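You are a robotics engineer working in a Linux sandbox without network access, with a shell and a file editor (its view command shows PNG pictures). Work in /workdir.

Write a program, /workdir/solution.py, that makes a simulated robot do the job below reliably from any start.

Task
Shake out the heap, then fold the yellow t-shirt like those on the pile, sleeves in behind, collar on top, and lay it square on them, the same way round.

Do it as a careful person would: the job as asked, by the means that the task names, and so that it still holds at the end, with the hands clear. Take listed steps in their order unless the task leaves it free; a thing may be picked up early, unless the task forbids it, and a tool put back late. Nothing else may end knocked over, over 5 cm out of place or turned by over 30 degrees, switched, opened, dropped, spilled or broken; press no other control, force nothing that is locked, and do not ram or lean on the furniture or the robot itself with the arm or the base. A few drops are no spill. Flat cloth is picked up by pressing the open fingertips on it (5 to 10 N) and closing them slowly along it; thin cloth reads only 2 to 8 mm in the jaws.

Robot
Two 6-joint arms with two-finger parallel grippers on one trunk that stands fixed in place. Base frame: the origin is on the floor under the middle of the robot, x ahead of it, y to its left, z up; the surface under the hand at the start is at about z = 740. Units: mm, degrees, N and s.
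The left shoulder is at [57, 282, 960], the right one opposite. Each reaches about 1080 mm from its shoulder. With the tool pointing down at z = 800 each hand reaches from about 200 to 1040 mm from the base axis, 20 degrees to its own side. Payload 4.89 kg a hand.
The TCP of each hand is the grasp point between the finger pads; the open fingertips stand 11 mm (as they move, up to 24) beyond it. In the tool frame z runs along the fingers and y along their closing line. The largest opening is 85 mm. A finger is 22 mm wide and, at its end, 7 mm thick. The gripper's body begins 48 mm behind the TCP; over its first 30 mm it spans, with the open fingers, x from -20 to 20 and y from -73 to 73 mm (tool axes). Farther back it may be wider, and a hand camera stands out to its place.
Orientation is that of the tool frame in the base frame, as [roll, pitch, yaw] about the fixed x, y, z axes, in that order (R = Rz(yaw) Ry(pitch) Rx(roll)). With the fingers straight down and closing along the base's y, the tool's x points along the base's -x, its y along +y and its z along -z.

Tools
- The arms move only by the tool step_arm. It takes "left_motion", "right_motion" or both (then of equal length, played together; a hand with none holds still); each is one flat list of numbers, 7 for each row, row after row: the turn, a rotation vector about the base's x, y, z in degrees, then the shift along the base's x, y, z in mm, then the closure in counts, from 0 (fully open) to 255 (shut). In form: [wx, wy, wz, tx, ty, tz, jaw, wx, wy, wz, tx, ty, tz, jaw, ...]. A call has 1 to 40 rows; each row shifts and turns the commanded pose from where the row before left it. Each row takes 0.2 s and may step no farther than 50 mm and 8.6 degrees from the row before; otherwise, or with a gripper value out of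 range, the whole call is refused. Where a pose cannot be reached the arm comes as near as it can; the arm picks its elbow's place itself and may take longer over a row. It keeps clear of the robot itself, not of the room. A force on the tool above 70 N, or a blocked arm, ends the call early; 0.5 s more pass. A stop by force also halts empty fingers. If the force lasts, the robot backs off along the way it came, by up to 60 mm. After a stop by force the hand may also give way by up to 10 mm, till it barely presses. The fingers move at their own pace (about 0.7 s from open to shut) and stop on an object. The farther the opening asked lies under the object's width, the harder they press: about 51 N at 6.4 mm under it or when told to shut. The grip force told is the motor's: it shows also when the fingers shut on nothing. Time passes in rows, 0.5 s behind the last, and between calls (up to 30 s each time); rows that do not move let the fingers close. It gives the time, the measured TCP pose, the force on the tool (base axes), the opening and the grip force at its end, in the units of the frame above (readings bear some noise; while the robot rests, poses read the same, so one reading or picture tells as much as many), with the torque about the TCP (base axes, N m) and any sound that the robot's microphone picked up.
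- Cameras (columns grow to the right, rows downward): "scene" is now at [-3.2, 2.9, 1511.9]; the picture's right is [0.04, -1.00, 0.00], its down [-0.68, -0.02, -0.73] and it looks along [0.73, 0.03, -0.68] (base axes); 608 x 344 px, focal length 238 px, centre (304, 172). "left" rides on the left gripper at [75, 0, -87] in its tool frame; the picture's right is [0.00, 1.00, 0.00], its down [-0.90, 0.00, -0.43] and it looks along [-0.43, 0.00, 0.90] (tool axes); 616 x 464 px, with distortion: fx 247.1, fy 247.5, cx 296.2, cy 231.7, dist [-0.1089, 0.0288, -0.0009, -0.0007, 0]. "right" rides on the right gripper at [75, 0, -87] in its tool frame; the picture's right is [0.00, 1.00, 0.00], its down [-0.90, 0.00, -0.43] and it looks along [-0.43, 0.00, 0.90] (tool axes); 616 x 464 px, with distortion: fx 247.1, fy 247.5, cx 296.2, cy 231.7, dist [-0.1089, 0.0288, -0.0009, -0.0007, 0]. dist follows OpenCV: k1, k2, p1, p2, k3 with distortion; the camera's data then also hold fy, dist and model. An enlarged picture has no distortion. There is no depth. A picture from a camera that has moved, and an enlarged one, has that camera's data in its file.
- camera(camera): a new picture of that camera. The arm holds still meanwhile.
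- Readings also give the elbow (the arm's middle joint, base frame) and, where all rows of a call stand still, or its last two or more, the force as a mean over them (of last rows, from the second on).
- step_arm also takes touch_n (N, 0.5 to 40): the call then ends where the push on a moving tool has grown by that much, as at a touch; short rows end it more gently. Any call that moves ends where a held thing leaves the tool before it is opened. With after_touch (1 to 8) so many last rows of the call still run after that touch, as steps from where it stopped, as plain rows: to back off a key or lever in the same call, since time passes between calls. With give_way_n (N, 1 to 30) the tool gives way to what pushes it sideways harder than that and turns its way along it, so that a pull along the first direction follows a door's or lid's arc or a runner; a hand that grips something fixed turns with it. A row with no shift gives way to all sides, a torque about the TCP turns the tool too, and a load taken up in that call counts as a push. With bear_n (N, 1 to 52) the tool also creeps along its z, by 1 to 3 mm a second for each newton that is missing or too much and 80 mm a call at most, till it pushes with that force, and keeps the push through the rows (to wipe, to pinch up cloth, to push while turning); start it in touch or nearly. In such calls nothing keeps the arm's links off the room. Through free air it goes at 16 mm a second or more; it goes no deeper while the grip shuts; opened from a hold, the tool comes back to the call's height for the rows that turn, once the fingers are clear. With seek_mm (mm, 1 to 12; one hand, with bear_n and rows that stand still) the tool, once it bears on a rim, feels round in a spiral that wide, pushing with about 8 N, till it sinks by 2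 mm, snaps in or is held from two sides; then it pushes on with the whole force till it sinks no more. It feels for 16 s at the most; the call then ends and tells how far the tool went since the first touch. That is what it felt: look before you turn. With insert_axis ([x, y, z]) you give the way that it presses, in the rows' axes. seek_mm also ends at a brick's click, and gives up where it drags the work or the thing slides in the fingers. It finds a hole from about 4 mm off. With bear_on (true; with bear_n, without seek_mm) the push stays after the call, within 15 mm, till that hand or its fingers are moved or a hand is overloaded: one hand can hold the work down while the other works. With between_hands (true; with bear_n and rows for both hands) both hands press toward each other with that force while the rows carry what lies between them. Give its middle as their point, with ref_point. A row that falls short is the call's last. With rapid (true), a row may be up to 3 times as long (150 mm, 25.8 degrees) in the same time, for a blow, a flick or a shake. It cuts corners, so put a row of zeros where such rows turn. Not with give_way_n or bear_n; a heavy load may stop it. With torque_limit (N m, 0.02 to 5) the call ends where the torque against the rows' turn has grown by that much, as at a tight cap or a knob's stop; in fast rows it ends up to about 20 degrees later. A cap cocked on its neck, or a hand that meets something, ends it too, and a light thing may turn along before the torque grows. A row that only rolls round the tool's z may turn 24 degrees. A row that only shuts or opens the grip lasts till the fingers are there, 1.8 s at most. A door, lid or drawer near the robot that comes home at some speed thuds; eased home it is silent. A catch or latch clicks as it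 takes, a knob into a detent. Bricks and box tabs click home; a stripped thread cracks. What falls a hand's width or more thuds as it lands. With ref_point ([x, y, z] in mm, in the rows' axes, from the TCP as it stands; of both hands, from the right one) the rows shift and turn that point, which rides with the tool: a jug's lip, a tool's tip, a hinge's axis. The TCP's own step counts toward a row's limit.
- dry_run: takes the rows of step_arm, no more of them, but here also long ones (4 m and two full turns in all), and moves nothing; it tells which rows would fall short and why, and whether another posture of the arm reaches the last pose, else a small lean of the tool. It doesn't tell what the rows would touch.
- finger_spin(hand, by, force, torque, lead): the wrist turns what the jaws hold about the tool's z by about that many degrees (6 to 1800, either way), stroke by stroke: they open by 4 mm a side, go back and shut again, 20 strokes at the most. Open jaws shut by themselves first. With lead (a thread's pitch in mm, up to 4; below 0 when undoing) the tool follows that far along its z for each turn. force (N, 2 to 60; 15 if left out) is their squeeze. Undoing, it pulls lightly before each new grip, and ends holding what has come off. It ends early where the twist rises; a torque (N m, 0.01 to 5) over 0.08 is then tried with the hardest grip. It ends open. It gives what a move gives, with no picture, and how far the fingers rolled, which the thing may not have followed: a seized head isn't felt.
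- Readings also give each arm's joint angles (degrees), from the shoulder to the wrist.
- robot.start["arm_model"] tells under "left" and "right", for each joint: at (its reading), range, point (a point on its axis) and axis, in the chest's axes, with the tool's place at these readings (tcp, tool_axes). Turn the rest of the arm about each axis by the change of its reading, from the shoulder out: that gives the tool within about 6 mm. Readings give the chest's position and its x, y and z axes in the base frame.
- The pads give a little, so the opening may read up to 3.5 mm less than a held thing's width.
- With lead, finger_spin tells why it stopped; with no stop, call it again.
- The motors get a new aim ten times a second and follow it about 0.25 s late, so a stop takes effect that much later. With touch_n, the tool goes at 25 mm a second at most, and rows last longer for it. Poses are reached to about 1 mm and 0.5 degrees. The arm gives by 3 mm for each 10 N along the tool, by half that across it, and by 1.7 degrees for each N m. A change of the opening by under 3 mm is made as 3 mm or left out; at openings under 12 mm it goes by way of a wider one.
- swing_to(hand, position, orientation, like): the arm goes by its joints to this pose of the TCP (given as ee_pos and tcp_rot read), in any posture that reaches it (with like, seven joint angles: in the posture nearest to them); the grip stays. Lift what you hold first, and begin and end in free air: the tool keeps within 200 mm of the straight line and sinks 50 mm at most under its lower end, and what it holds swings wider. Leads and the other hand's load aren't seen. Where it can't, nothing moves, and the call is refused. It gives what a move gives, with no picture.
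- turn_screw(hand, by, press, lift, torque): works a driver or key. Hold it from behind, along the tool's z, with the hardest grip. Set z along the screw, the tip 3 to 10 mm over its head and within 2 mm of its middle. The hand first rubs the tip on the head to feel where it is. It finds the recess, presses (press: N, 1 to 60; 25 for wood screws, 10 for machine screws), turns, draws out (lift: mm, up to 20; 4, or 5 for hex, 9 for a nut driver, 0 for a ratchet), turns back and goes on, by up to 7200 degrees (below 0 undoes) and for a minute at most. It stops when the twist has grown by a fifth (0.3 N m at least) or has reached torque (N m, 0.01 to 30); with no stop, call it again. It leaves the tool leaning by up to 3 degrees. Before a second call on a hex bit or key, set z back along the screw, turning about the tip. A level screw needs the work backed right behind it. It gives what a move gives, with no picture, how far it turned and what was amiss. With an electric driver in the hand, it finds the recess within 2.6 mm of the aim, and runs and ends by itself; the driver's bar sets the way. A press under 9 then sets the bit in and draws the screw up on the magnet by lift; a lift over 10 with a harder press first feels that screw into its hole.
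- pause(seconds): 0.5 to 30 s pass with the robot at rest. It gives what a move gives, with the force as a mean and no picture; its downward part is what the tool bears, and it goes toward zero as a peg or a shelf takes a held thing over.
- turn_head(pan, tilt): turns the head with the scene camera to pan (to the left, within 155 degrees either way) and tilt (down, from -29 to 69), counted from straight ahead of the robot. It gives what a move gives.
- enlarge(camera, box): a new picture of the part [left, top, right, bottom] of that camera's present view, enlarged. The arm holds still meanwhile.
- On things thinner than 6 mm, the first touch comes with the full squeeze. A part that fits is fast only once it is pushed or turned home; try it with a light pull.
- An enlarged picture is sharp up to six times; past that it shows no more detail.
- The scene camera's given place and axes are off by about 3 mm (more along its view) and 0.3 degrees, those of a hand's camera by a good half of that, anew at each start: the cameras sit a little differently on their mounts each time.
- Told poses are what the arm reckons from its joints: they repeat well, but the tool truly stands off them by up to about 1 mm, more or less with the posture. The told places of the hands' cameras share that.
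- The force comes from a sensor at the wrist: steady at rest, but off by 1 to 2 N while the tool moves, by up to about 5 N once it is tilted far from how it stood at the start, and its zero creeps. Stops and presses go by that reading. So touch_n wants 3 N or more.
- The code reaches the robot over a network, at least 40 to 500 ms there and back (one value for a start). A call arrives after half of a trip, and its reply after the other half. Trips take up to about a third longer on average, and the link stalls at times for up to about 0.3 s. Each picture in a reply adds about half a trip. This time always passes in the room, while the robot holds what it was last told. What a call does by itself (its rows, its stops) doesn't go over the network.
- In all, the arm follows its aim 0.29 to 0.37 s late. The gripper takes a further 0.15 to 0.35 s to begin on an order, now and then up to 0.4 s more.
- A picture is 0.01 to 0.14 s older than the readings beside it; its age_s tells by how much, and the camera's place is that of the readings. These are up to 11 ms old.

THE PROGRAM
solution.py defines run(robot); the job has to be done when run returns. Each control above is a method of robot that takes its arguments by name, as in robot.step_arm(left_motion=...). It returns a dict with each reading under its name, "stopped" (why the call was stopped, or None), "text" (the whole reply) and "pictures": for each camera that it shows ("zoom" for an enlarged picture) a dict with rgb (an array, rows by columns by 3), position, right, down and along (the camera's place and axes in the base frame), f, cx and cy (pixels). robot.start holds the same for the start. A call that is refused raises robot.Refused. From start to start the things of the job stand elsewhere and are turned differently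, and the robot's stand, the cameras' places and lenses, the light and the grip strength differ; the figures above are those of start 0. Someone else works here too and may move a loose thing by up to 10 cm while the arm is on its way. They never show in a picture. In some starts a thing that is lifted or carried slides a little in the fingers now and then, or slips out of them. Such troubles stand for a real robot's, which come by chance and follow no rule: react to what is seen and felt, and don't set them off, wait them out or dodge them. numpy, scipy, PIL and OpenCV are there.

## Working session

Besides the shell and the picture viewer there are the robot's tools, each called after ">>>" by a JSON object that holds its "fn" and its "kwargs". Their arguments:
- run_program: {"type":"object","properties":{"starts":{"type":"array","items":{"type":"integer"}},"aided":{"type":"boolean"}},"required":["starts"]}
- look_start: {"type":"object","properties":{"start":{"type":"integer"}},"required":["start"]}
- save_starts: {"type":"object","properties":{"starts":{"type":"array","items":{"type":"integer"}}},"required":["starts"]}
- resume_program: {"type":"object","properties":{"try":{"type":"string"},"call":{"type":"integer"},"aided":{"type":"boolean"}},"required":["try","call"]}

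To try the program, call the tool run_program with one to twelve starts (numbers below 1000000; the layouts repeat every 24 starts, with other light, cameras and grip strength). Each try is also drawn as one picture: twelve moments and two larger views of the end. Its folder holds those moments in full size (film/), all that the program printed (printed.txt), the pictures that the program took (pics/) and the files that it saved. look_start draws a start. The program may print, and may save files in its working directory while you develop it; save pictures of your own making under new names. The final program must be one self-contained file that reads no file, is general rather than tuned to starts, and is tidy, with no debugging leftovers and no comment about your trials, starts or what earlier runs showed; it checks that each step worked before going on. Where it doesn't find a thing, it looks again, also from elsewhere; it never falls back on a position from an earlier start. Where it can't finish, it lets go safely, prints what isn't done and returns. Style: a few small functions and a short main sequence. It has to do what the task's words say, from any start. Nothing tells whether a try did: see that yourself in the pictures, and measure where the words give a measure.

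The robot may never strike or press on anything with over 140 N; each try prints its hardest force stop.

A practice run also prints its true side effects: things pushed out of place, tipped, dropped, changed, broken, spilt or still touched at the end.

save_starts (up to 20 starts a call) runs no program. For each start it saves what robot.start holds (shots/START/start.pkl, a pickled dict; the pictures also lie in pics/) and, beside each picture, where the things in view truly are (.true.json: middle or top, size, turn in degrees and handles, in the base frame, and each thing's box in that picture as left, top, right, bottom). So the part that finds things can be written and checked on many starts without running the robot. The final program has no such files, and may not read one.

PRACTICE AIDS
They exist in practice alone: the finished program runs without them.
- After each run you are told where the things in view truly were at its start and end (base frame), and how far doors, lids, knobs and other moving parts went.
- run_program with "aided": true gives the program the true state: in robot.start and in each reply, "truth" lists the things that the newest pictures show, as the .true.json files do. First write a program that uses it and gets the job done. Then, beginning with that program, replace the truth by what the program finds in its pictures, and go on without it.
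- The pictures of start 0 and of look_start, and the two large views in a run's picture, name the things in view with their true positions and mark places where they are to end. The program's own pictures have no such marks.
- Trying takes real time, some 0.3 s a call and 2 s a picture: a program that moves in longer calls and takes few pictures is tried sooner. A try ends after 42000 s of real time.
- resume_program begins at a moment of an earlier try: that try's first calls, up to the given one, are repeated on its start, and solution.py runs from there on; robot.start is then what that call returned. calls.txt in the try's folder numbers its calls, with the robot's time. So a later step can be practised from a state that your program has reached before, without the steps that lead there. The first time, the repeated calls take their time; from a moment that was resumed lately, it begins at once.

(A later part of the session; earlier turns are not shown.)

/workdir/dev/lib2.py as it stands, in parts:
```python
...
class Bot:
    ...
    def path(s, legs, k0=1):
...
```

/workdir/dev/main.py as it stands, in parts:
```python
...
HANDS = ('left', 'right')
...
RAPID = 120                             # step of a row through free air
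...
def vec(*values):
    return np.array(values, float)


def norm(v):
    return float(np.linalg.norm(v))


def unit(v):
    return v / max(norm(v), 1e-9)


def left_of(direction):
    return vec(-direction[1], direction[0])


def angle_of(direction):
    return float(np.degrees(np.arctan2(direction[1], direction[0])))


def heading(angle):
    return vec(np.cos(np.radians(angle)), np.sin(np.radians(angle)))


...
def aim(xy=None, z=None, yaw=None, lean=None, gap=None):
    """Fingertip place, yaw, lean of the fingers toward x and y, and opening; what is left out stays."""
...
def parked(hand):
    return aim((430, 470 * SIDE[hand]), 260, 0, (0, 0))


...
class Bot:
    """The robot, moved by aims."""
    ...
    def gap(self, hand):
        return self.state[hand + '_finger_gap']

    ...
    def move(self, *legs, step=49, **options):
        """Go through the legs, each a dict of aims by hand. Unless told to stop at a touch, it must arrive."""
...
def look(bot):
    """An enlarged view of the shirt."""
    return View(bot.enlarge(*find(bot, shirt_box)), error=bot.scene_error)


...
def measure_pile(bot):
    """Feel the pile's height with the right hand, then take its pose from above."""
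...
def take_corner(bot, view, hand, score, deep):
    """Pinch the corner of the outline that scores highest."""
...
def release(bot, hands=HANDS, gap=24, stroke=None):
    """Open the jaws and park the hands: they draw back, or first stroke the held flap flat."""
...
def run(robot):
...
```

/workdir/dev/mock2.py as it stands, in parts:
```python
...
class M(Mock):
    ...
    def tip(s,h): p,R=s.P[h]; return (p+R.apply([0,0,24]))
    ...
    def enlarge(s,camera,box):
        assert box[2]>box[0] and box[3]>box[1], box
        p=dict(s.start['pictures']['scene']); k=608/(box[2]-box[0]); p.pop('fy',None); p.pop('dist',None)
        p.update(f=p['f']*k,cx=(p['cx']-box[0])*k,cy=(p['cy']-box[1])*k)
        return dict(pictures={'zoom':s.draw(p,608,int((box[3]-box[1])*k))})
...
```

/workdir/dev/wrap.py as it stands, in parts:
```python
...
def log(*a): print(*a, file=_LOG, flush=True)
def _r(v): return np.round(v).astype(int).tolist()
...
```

View /workdir/dev/s.png

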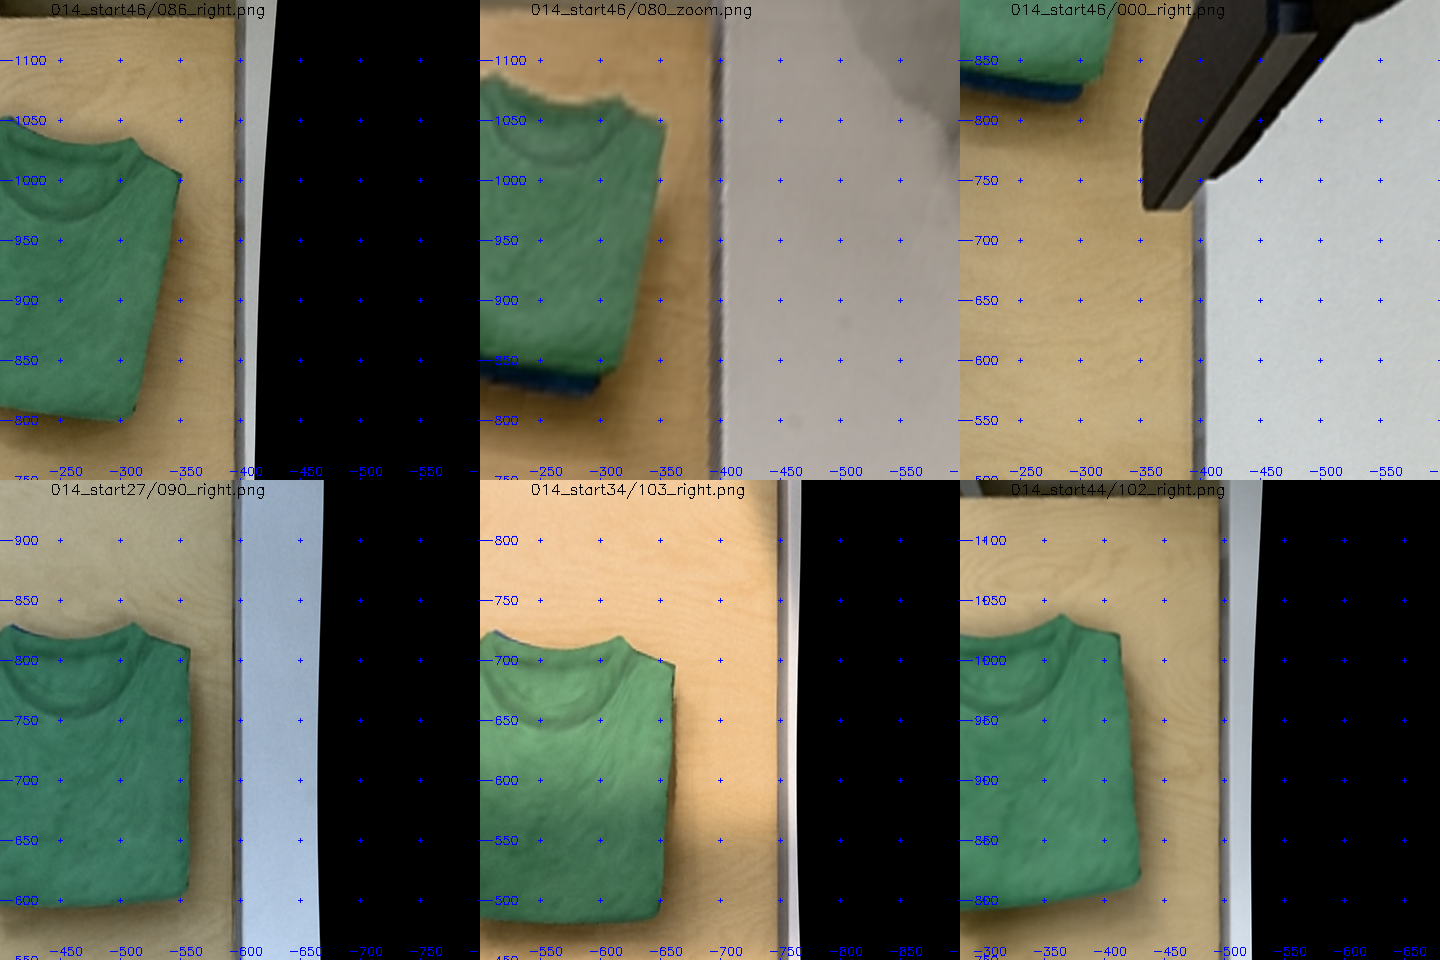

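```bash
cd /workdir; cat > dev/x4.py <<'E'

def slabs(bot, tag, c):
    rep = bot.robot._r.enlarge(camera='scene', box=[200, 40, 560, 240])
    log('SLABS', tag, [(t['centre'], t['yaw']) for t in rep['truth'] if 'folded' in t['name']], 'expected', _r(c))
def push(bot, centre, size, normal, shift, lean, z):
    way = unit(shift)
    contact = centre - way * (size / 2 + 5 + 11) / (way @ normal)
    start = contact - normal * 18
    yaw = (angle_of(normal) + 135) % 180 - 135
    bot.move({'right': aim(start, 150, yaw, normal * lean, 85)}, {'right': aim(z=z + 45)}, step=RAPID)
    bot.move({'right': aim(z=z)}, step=5, touch_n=4)
    bot.move({'right': aim(contact)}, {'right': aim(contact + shift)}, step=20)
    bot.move({'right': aim(contact + shift - normal * 15)}, {'right': aim(z=150)}, {'right': parked('right')}, step=RAPID)
    slabs(bot, 'pushed', centre + shift)
def test(robot):
    bot = Bot(robot); oblique = MODE
    bot.move({hand: parked(hand) for hand in HANDS}, step=RAPID)
    view = look(bot)
    take_corner(bot, view, 'left', lambda tip: tip @ heading(115), 20)
    bot.move({'left': aim(z=40)}, {'left': aim((600, 520), 150)}, step=RAPID); release(bot)
    pile = measure_pile(bot); home = pile.centre; slabs(bot, 'start', home)
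    a, l = pile.axis, left_of(pile.axis)
    if oblique: push(bot, home, pile.width, l, heading(angle_of(l) + oblique) * 240, -5, -6)
    else:
        push(bot, home, pile.length, -a, -a * 130, 0, -6)
        push(bot, home - a * 130, pile.width, l, l * 200, -5, -6)
    pile = measure_pile(bot); a, l = pile.axis, left_of(pile.axis); back = home - pile.centre
    if oblique: push(bot, pile.centre, pile.width, -l, back, 20, -3)
    else:
        push(bot, pile.centre, pile.width, -l, l * (back @ l), 20, -3)
        push(bot, pile.centre + l * (back @ l), pile.length, a, a * (back @ a), 20, -3)
def before(robot):
    global MODE
    c = ([t for t in robot.start.get('truth', []) if 'yellow' in t['name']] or [dict(centre=(795, 25))])[0]['centre']
    V = {(795, 25): 30, (688, -204): 15, (781, -62): 0, (710, -353): 1e-3, (718, 58): 30, (768, 14): 0}
    MODE = V[min(V, key=lambda k: norm(vec(*k) - c[:2]))]
    return test
E
cat dev/main.py dev/wrap.py dev/x4.py > solution.py; python3 - <<'E'
import sys; sys.path[:0]=['/workdir','/workdir/dev']
import mock2, solution as S, numpy as np
S.slabs=lambda *a: None
mock2.M.touched=lambda s,i,n: s.tip('right')[2]<781 and s.gap['right']<1
for st in (22,3,20,10,5,16):
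    m=mock2.M(st); m.moved=lambda: None; S.run(m); print(st,m.calls)
E
tail -14 /tmp/log.txt | cut -c1-100
```

```text
  REACH call 22 {'right': (7, array([-266.,   49.,  925.]), 254, {'j1': 108, 'sh': 22, 'el': 93, 'j5': 82, 'j6': -165})}
  REACH call 25 {'right': (4, array([-179.,  -18.,  938.]), 348, {'j1': 101, 'sh': 8, 'el': 110, 'j5': 84, 'j6': 178})}
22 25
3 25
20 33
  REACH call 22 {'right': (13, array([  16., -417.,  792.]), 761, {'j1': -54, 'sh': 22, 'el': 174, 'j5': 134, 'j6': 61})}
  REACH call 23 {'right': (8, array([  16., -417.,  747.]), 756, {'j1': -54, 'sh': 65, 'el': 173, 'j5': 134, 'j6': 61})}
  REACH call 24 {'right': (3, array([  15., -429.,  747.]), 758, {'j1': -39, 'sh': 69, 'el': 173, 'j5': 135, 'j6': 76})}
  REACH call 25 {'right': (11, array([ 236., -445.,  970.]), 566, {'j1': -50, 'sh': -59, 'el': 145, 'j5': 94, 'j6': -8})}
10 25
5 25
16 33
measure_pile[6] t=41.6 w=4 | r [869, -237, 85, 90, 0, 0, 0] lean[0, 0] d[0.0, 0.0, 0.0] F[0.0, 0.0, 
measure_pile[16] t=44.2 w=4 | r [869, -237, 5, 90, 0, 0, 0] lean[0, 0] d[0.0, 0.0, 35.0] F[0.0, 0.0,
measure_pile[1] t=45.2 w=4 | r [869, -237, 101, 90, 0, 0, 0] lean[0, 0] d[0.0, 0.0, 0.0] F[0.0, 0.0,
from_above[2] t=46.4 w=4 | r [869, -207, 300, 90, 0, 0, 0] lean[1, 0] d[-0.1, 0.0, 0.0] F[0.0, 0.0, 
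   pile [ 868.4 -236.7] ang -0.9 218x178 h 41.0
measure_pile[5] t=48.2 w=4 | r [430, -470, 260, 0, 0, 0, 0] lean[0, 0] d[0.0, 0.0, 0.0] F[0.0, 0.0, 
push[6] t=50.2 w=4 | r [870, -114, 42, -91, 0, -20, 85] lean[0, -20] d[0.0, 0.0, -0.1] F[0.0, 0.0, 0
push[9] t=52.8 w=4 | r [870, -114, -3, -91, 0, -20, 85] lean[0, -20] d[0.0, 0.0, 0.0] F[0.0, 0.0, 0.
push[2] t=54.0 w=4 | r [870, -132, -3, -91, 0, -20, 85] lean[0, -20] d[0.0, 0.0, 0.0] F[0.0, 0.0, 0.
push[8] t=56.4 w=4 | r [430, -470, 260, 0, 0, 0, 85] lean[0, 0] d[0.0, 0.0, 0.0] F[0.0, 0.0, 0.0] ga
push[5] t=58.2 w=4 | r [726, -234, 42, -1, 20, 0, 85] lean[20, 0] d[-0.0, -0.1, 0.0] F[0.0, 0.0, 0.0
push[10] t=61.0 w=4 | r [726, -235, -3, -1, 20, 0, 85] lean[20, 0] d[0.0, -0.0, -0.1] F[0.0, 0.0, 0.
push[2] t=62.2 w=4 | r [744, -235, -3, -1, 20, 0, 85] lean[20, 0] d[-0.0, 0.0, 0.0] F[0.0, 0.0, 0.0]
push[7] t=64.4 w=4 | r [430, -470, 260, 0, 0, 0, 85] lean[0, 0] d[0.0, 0.0, 0.0] F[0.0, 0.0, 0.0] ga/workdir/solution.py:734: RuntimeWarning: invalid value encountered in divide
  contact = centre - way * (size / 2 + 5 + 11) / (way @ normal)
```

```bash
cd /workdir; python3 - <<'E'
s=open('dev/x4.py').read()
s=s.replace("    way = unit(shift)\n","    way = unit(shift)\n    if way @ normal < 0.75: return log('SKIP', shift)\n")
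open('dev/x4.py','w').write(s)
E
cat dev/main.py dev/wrap.py dev/x4.py > solution.py
```

```text
(no output)
```

>>> {"fn": "run_program", "kwargs": {"starts": [46,27,44,34,29,40], "aided": true}}

```text
start 46: the program ran to its end; ended at 58 s after 35 calls; force stops 0; side effects: none; picture: runs/015_start46/film.png
truly, at the start (base frame, mm): yellow t-shirt middle [795.0, 25.0, 762.0], its own corners (two of the hem, then the upper outer ends) [[749.0, -5.0, 743.0], [798.0, 31.0, 742.0], [836.0, -32.0, 741.0], [735.0, 133.0, 742.0]], the middle of its top edge [836.0, 66.0, 742.0], 22% lying open
truly, at the end (base frame, mm): yellow t-shirt middle [659.0, 349.0, 752.0], its own corners (two of the hem, then the upper outer ends) [[639.0, 242.0, 743.0], [700.0, 271.0, 741.0], [781.0, 171.0, 749.0], [574.0, 587.0, 747.0]], the middle of its top edge [771.0, 424.0, 742.0], 52% lying open
truly, parts that move: table lamp switch slides from 0 (shut) to 2 (open) mm: -0 at the start, -0 to -0 on the way, -0 at the end

start 27: the program ran to its end; ended at 68 s after 35 calls; force stops 0; side effects: none; picture: runs/015_start27/film.png
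truly, at the start (base frame, mm): yellow t-shirt middle [688.0, -204.0, 762.0], its own corners (two of the hem, then the upper outer ends) [[633.0, -214.0, 743.0], [693.0, -200.0, 742.0], [703.0, -273.0, 741.0], [676.0, -82.0, 742.0]], the middle of its top edge [741.0, -182.0, 742.0], 22% lying open; folded green t-shirt middle [711.0, -467.0, 771.0], turned -89.0 degrees; folded blue t-shirt middle [721.0, -463.0, 750.0], turned -92.0 degrees
truly, at the end (base frame, mm): yellow t-shirt middle [618.0, 336.0, 752.0], its own corners (two of the hem, then the upper outer ends) [[577.0, 241.0, 743.0], [642.0, 257.0, 741.0], [691.0, 135.0, 750.0], [568.0, 526.0, 761.0]], the middle of its top edge [747.0, 382.0, 742.0], 51% lying open; folded green t-shirt middle [703.0, -455.0, 771.0], turned -87.0 degrees; folded blue t-shirt middle [718.0, -458.0, 750.0], turned -88.0 degrees
truly, parts that move: table lamp switch slides from 0 (shut) to 2 (open) mm: -0 at the start, -0 to -0 on the way, -0 at the end

start 44: the program ran to its end; ended at 83 s after 45 calls; force stops 0; side effects: none; picture: runs/015_start44/film.png
truly, at the start (base frame, mm): yellow t-shirt middle [781.0, -62.0, 762.0], its own corners (two of the hem, then the upper outer ends) [[726.0, -63.0, 743.0], [788.0, -58.0, 742.0], [787.0, -132.0, 741.0], [788.0, 61.0, 742.0]], the middle of its top edge [838.0, -48.0, 742.0], 22% lying open
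truly, at the end (base frame, mm): yellow t-shirt middle [652.0, 355.0, 753.0], its own corners (two of the hem, then the upper outer ends) [[631.0, 256.0, 746.0], [687.0, 288.0, 742.0], [748.0, 169.0, 753.0], [566.0, 541.0, 751.0]], the middle of its top edge [771.0, 418.0, 742.0], 49% lying open
truly, parts that move: table lamp switch slides from 0 (shut) to 2 (open) mm: -0 at the start, -0 to -0 on the way, -0 at the end

start 34: the program ran to its end; ended at 62 s after 35 calls; force stops 0; side effects: none; picture: runs/015_start34/film.png
truly, at the start (base frame, mm): yellow t-shirt middle [710.0, -353.0, 762.0], its own corners (two of the hem, then the upper outer ends) [[655.0, -362.0, 743.0], [716.0, -349.0, 742.0], [724.0, -422.0, 741.0], [700.0, -230.0, 742.0]], the middle of its top edge [764.0, -332.0, 742.0], 22% lying open; folded green t-shirt middle [598.0, -563.0, 771.0], turned -92.0 degrees; folded blue t-shirt middle [608.0, -562.0, 750.0], turned -95.0 degrees
truly, at the end (base frame, mm): yellow t-shirt middle [612.0, 340.0, 718.0], its own corners (two of the hem, then the upper outer ends) [[572.0, 276.0, 744.0], [634.0, 283.0, 741.0], [684.0, 167.0, 750.0], [584.0, 407.0, 513.0]], the middle of its top edge [740.0, 400.0, 724.0], 34% lying open; folded green t-shirt middle [592.0, -553.0, 771.0], turned -91.0 degrees; folded blue t-shirt middle [607.0, -552.0, 750.0], turned -90.0 degrees

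start 29: the program ran to its end; ended at 68 s after 35 calls; force stops 0; side effects: none; picture: runs/015_start29/film.png
truly, at the start (base frame, mm): yellow t-shirt middle [718.0, 58.0, 762.0], its own corners (two of the hem, then the upper outer ends) [[669.0, 32.0, 743.0], [722.0, 64.0, 742.0], [754.0, -2.0, 741.0], [668.0, 170.0, 742.0]], the middle of its top edge [762.0, 95.0, 742.0], 22% lying open; folded green t-shirt middle [859.0, -230.0, 771.0], turned -78.0 degrees; folded blue t-shirt middle [869.0, -217.0, 750.0], turned -80.0 degrees
truly, at the end (base frame, mm): yellow t-shirt middle [633.0, 347.0, 752.0], its own corners (two of the hem, then the upper outer ends) [[601.0, 249.0, 742.0], [660.0, 271.0, 741.0], [726.0, 154.0, 748.0], [561.0, 564.0, 748.0]], the middle of its top edge [756.0, 405.0, 742.0], 50% lying open
truly, parts that move: table lamp switch slides from 0 (shut) to 2 (open) mm: -0 at the start, -0 to -0 on the way, -0 at the end

start 40: the program ran to its end; ended at 74 s after 45 calls; force stops 0; side effects: none; picture: runs/015_start40/film.png
truly, at the start (base frame, mm): yellow t-shirt middle [768.0, 14.0, 762.0], its own corners (two of the hem, then the upper outer ends) [[726.0, -22.0, 743.0], [771.0, 20.0, 742.0], [816.0, -37.0, 741.0], [695.0, 113.0, 742.0]], the middle of its top edge [803.0, 60.0, 742.0], 22% lying open; folded green t-shirt middle [869.0, -237.0, 771.0], turned -91.0 degrees
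truly, at the end (base frame, mm): yellow t-shirt middle [644.0, 352.0, 752.0], its own corners (two of the hem, then the upper outer ends) [[618.0, 248.0, 742.0], [673.0, 278.0, 741.0], [753.0, 165.0, 748.0], [569.0, 586.0, 741.0]], the middle of its top edge [761.0, 419.0, 742.0], 51% lying open
truly, parts that move: table lamp switch slides from 0 (shut) to 2 (open) mm: -0 at the start, -0 to -0 on the way, -0 at the end
```

```bash
cd /workdir; for s in 46 27 44 34 29 40; do echo == $s; grep "SLABS\|SKIP\|^push.*!!" runs/015_start$s/log.txt | cut -c1-200; done; grep "^push" runs/015_start46/log.txt | cut -c1-150
```

```text
== 46
SLABS start [] expected [923, -241]
SLABS pushed [] expected [840, -16]
push[10] t=51.5 w=303 | r [817, 121, -3, -105, -5, -19, 85] lean[11, -8] d[0.4, -0.6, 1.7] F[1.1, -0.1, 1.2] gap 85.3 gf 0.0  !! stopped in row 10 (right hand): the force on the tool changed by as muc
SLABS pushed [] expected [923, -241]
== 27
SLABS start [([711.0, -467.0, 771.0], -89.0), ([721.0, -463.0, 750.0], -92.0)] expected [711, -467]
SLABS pushed [([647.0, -234.0, 771.0], -86.0), ([662.0, -235.0, 750.0], -87.0)] expected [644, -236]
SLABS pushed [([703.0, -455.0, 771.0], -87.0), ([718.0, -458.0, 750.0], -88.0)] expected [711, -467]
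== 44
SLABS start [] expected [912, -331]
push[10] t=34.0 w=265 | r [1052, -314, -6, 7, 0, 0, 85] lean[20, 2] d[0.4, -0.1, 4.8] F[0.9, 0.0, 1.1] gap 85.1 gf 0.0  !! stopped in row 10 (right hand): the force on the tool changed by as much as w
SLABS pushed [([765.0, -353.0, 771.0], -82.0)] expected [783, -348]
SLABS pushed [] expected [758, -149]
SLABS pushed [([774.0, -345.0, 771.0], -81.0)] expected [775, -358]
SLABS pushed [] expected [912, -331]
== 34
SLABS start [([598.0, -563.0, 771.0], -92.0), ([608.0, -562.0, 750.0], -95.0)] expected [600, -564]
SLABS pushed [([601.0, -322.0, 771.0], -89.0), ([611.0, -327.0, 750.0], -91.0)] expected [607, -324]
SLABS pushed [([592.0, -553.0, 771.0], -91.0), ([607.0, -552.0, 750.0], -90.0)] expected [600, -564]
== 29
SLABS start [] expected [857, -231]
SLABS pushed [] expected [695, -54]
SLABS pushed [] expected [857, -231]
== 40
SLABS start [] expected [869, -240]
SLABS pushed [] expected [739, -240]
SLABS pushed [] expected [739, -40]
SLABS pushed [] expected [740, -245]
SLABS pushed [] expected [869, -240]
push[6] t=25.3 w=224 | r [962, -373, 39, -100, -1, -5, 85] lean[-1, -5] d[0.3, -0.0, -0.7] F[0.2, -0.1, -0.1] gap 85.3 gf 0.0
push[9] t=27.9 w=231 | r [963, -373, -6, -100, -1, -5, 85] lean[-1, -5] d[0.4, -0.3, 0.8] F[0.2, -0.4, 0.0] gap 85.3 gf 0.1
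push[13] t=31.2 w=244 | r [883, -130, -5, -100, -1, -5, 85] lean[-1, -5] d[-0.1, -0.1, 0.2] F[1.2, -0.5, -0.2] gap 85.3 gf 0.4
push[8] t=33.9 w=251 | r [430, -470, 260, 0, 0, 0, 85] lean[0, 0] d[-0.1, 1.4, -0.6] F[0.3, 0.1, -0.1] gap 85.3 gf 0.1
push[8] t=48.5 w=296 | r [817, 122, 42, -105, -5, -19, 85] lean[11, -7] d[0.0, -0.3, 0.7] F[0.3, 0.2, 0.7] gap 85.3 gf 0.0
push[10] t=51.5 w=303 | r [817, 121, -3, -105, -5, -19, 85] lean[11, -8] d[0.4, -0.6, 1.7] F[1.1, -0.1, 1.2] gap 85.3 gf 0.0  !! stopped in row 10 (ri
push[13] t=54.9 w=315 | r [885, -121, -1, -105, 11, -8, 85] lean[11, -8] d[0.1, -0.2, 1.0] F[0.1, 2.6, 2.3] gap 85.3 gf 0.2
push[8] t=57.5 w=322 | r [430, -470, 260, 0, 0, 0, 85] lean[0, 0] d[0.2, -0.0, -1.6] F[0.4, 0.4, -0.3] gap 85.3 gf 0.0
```

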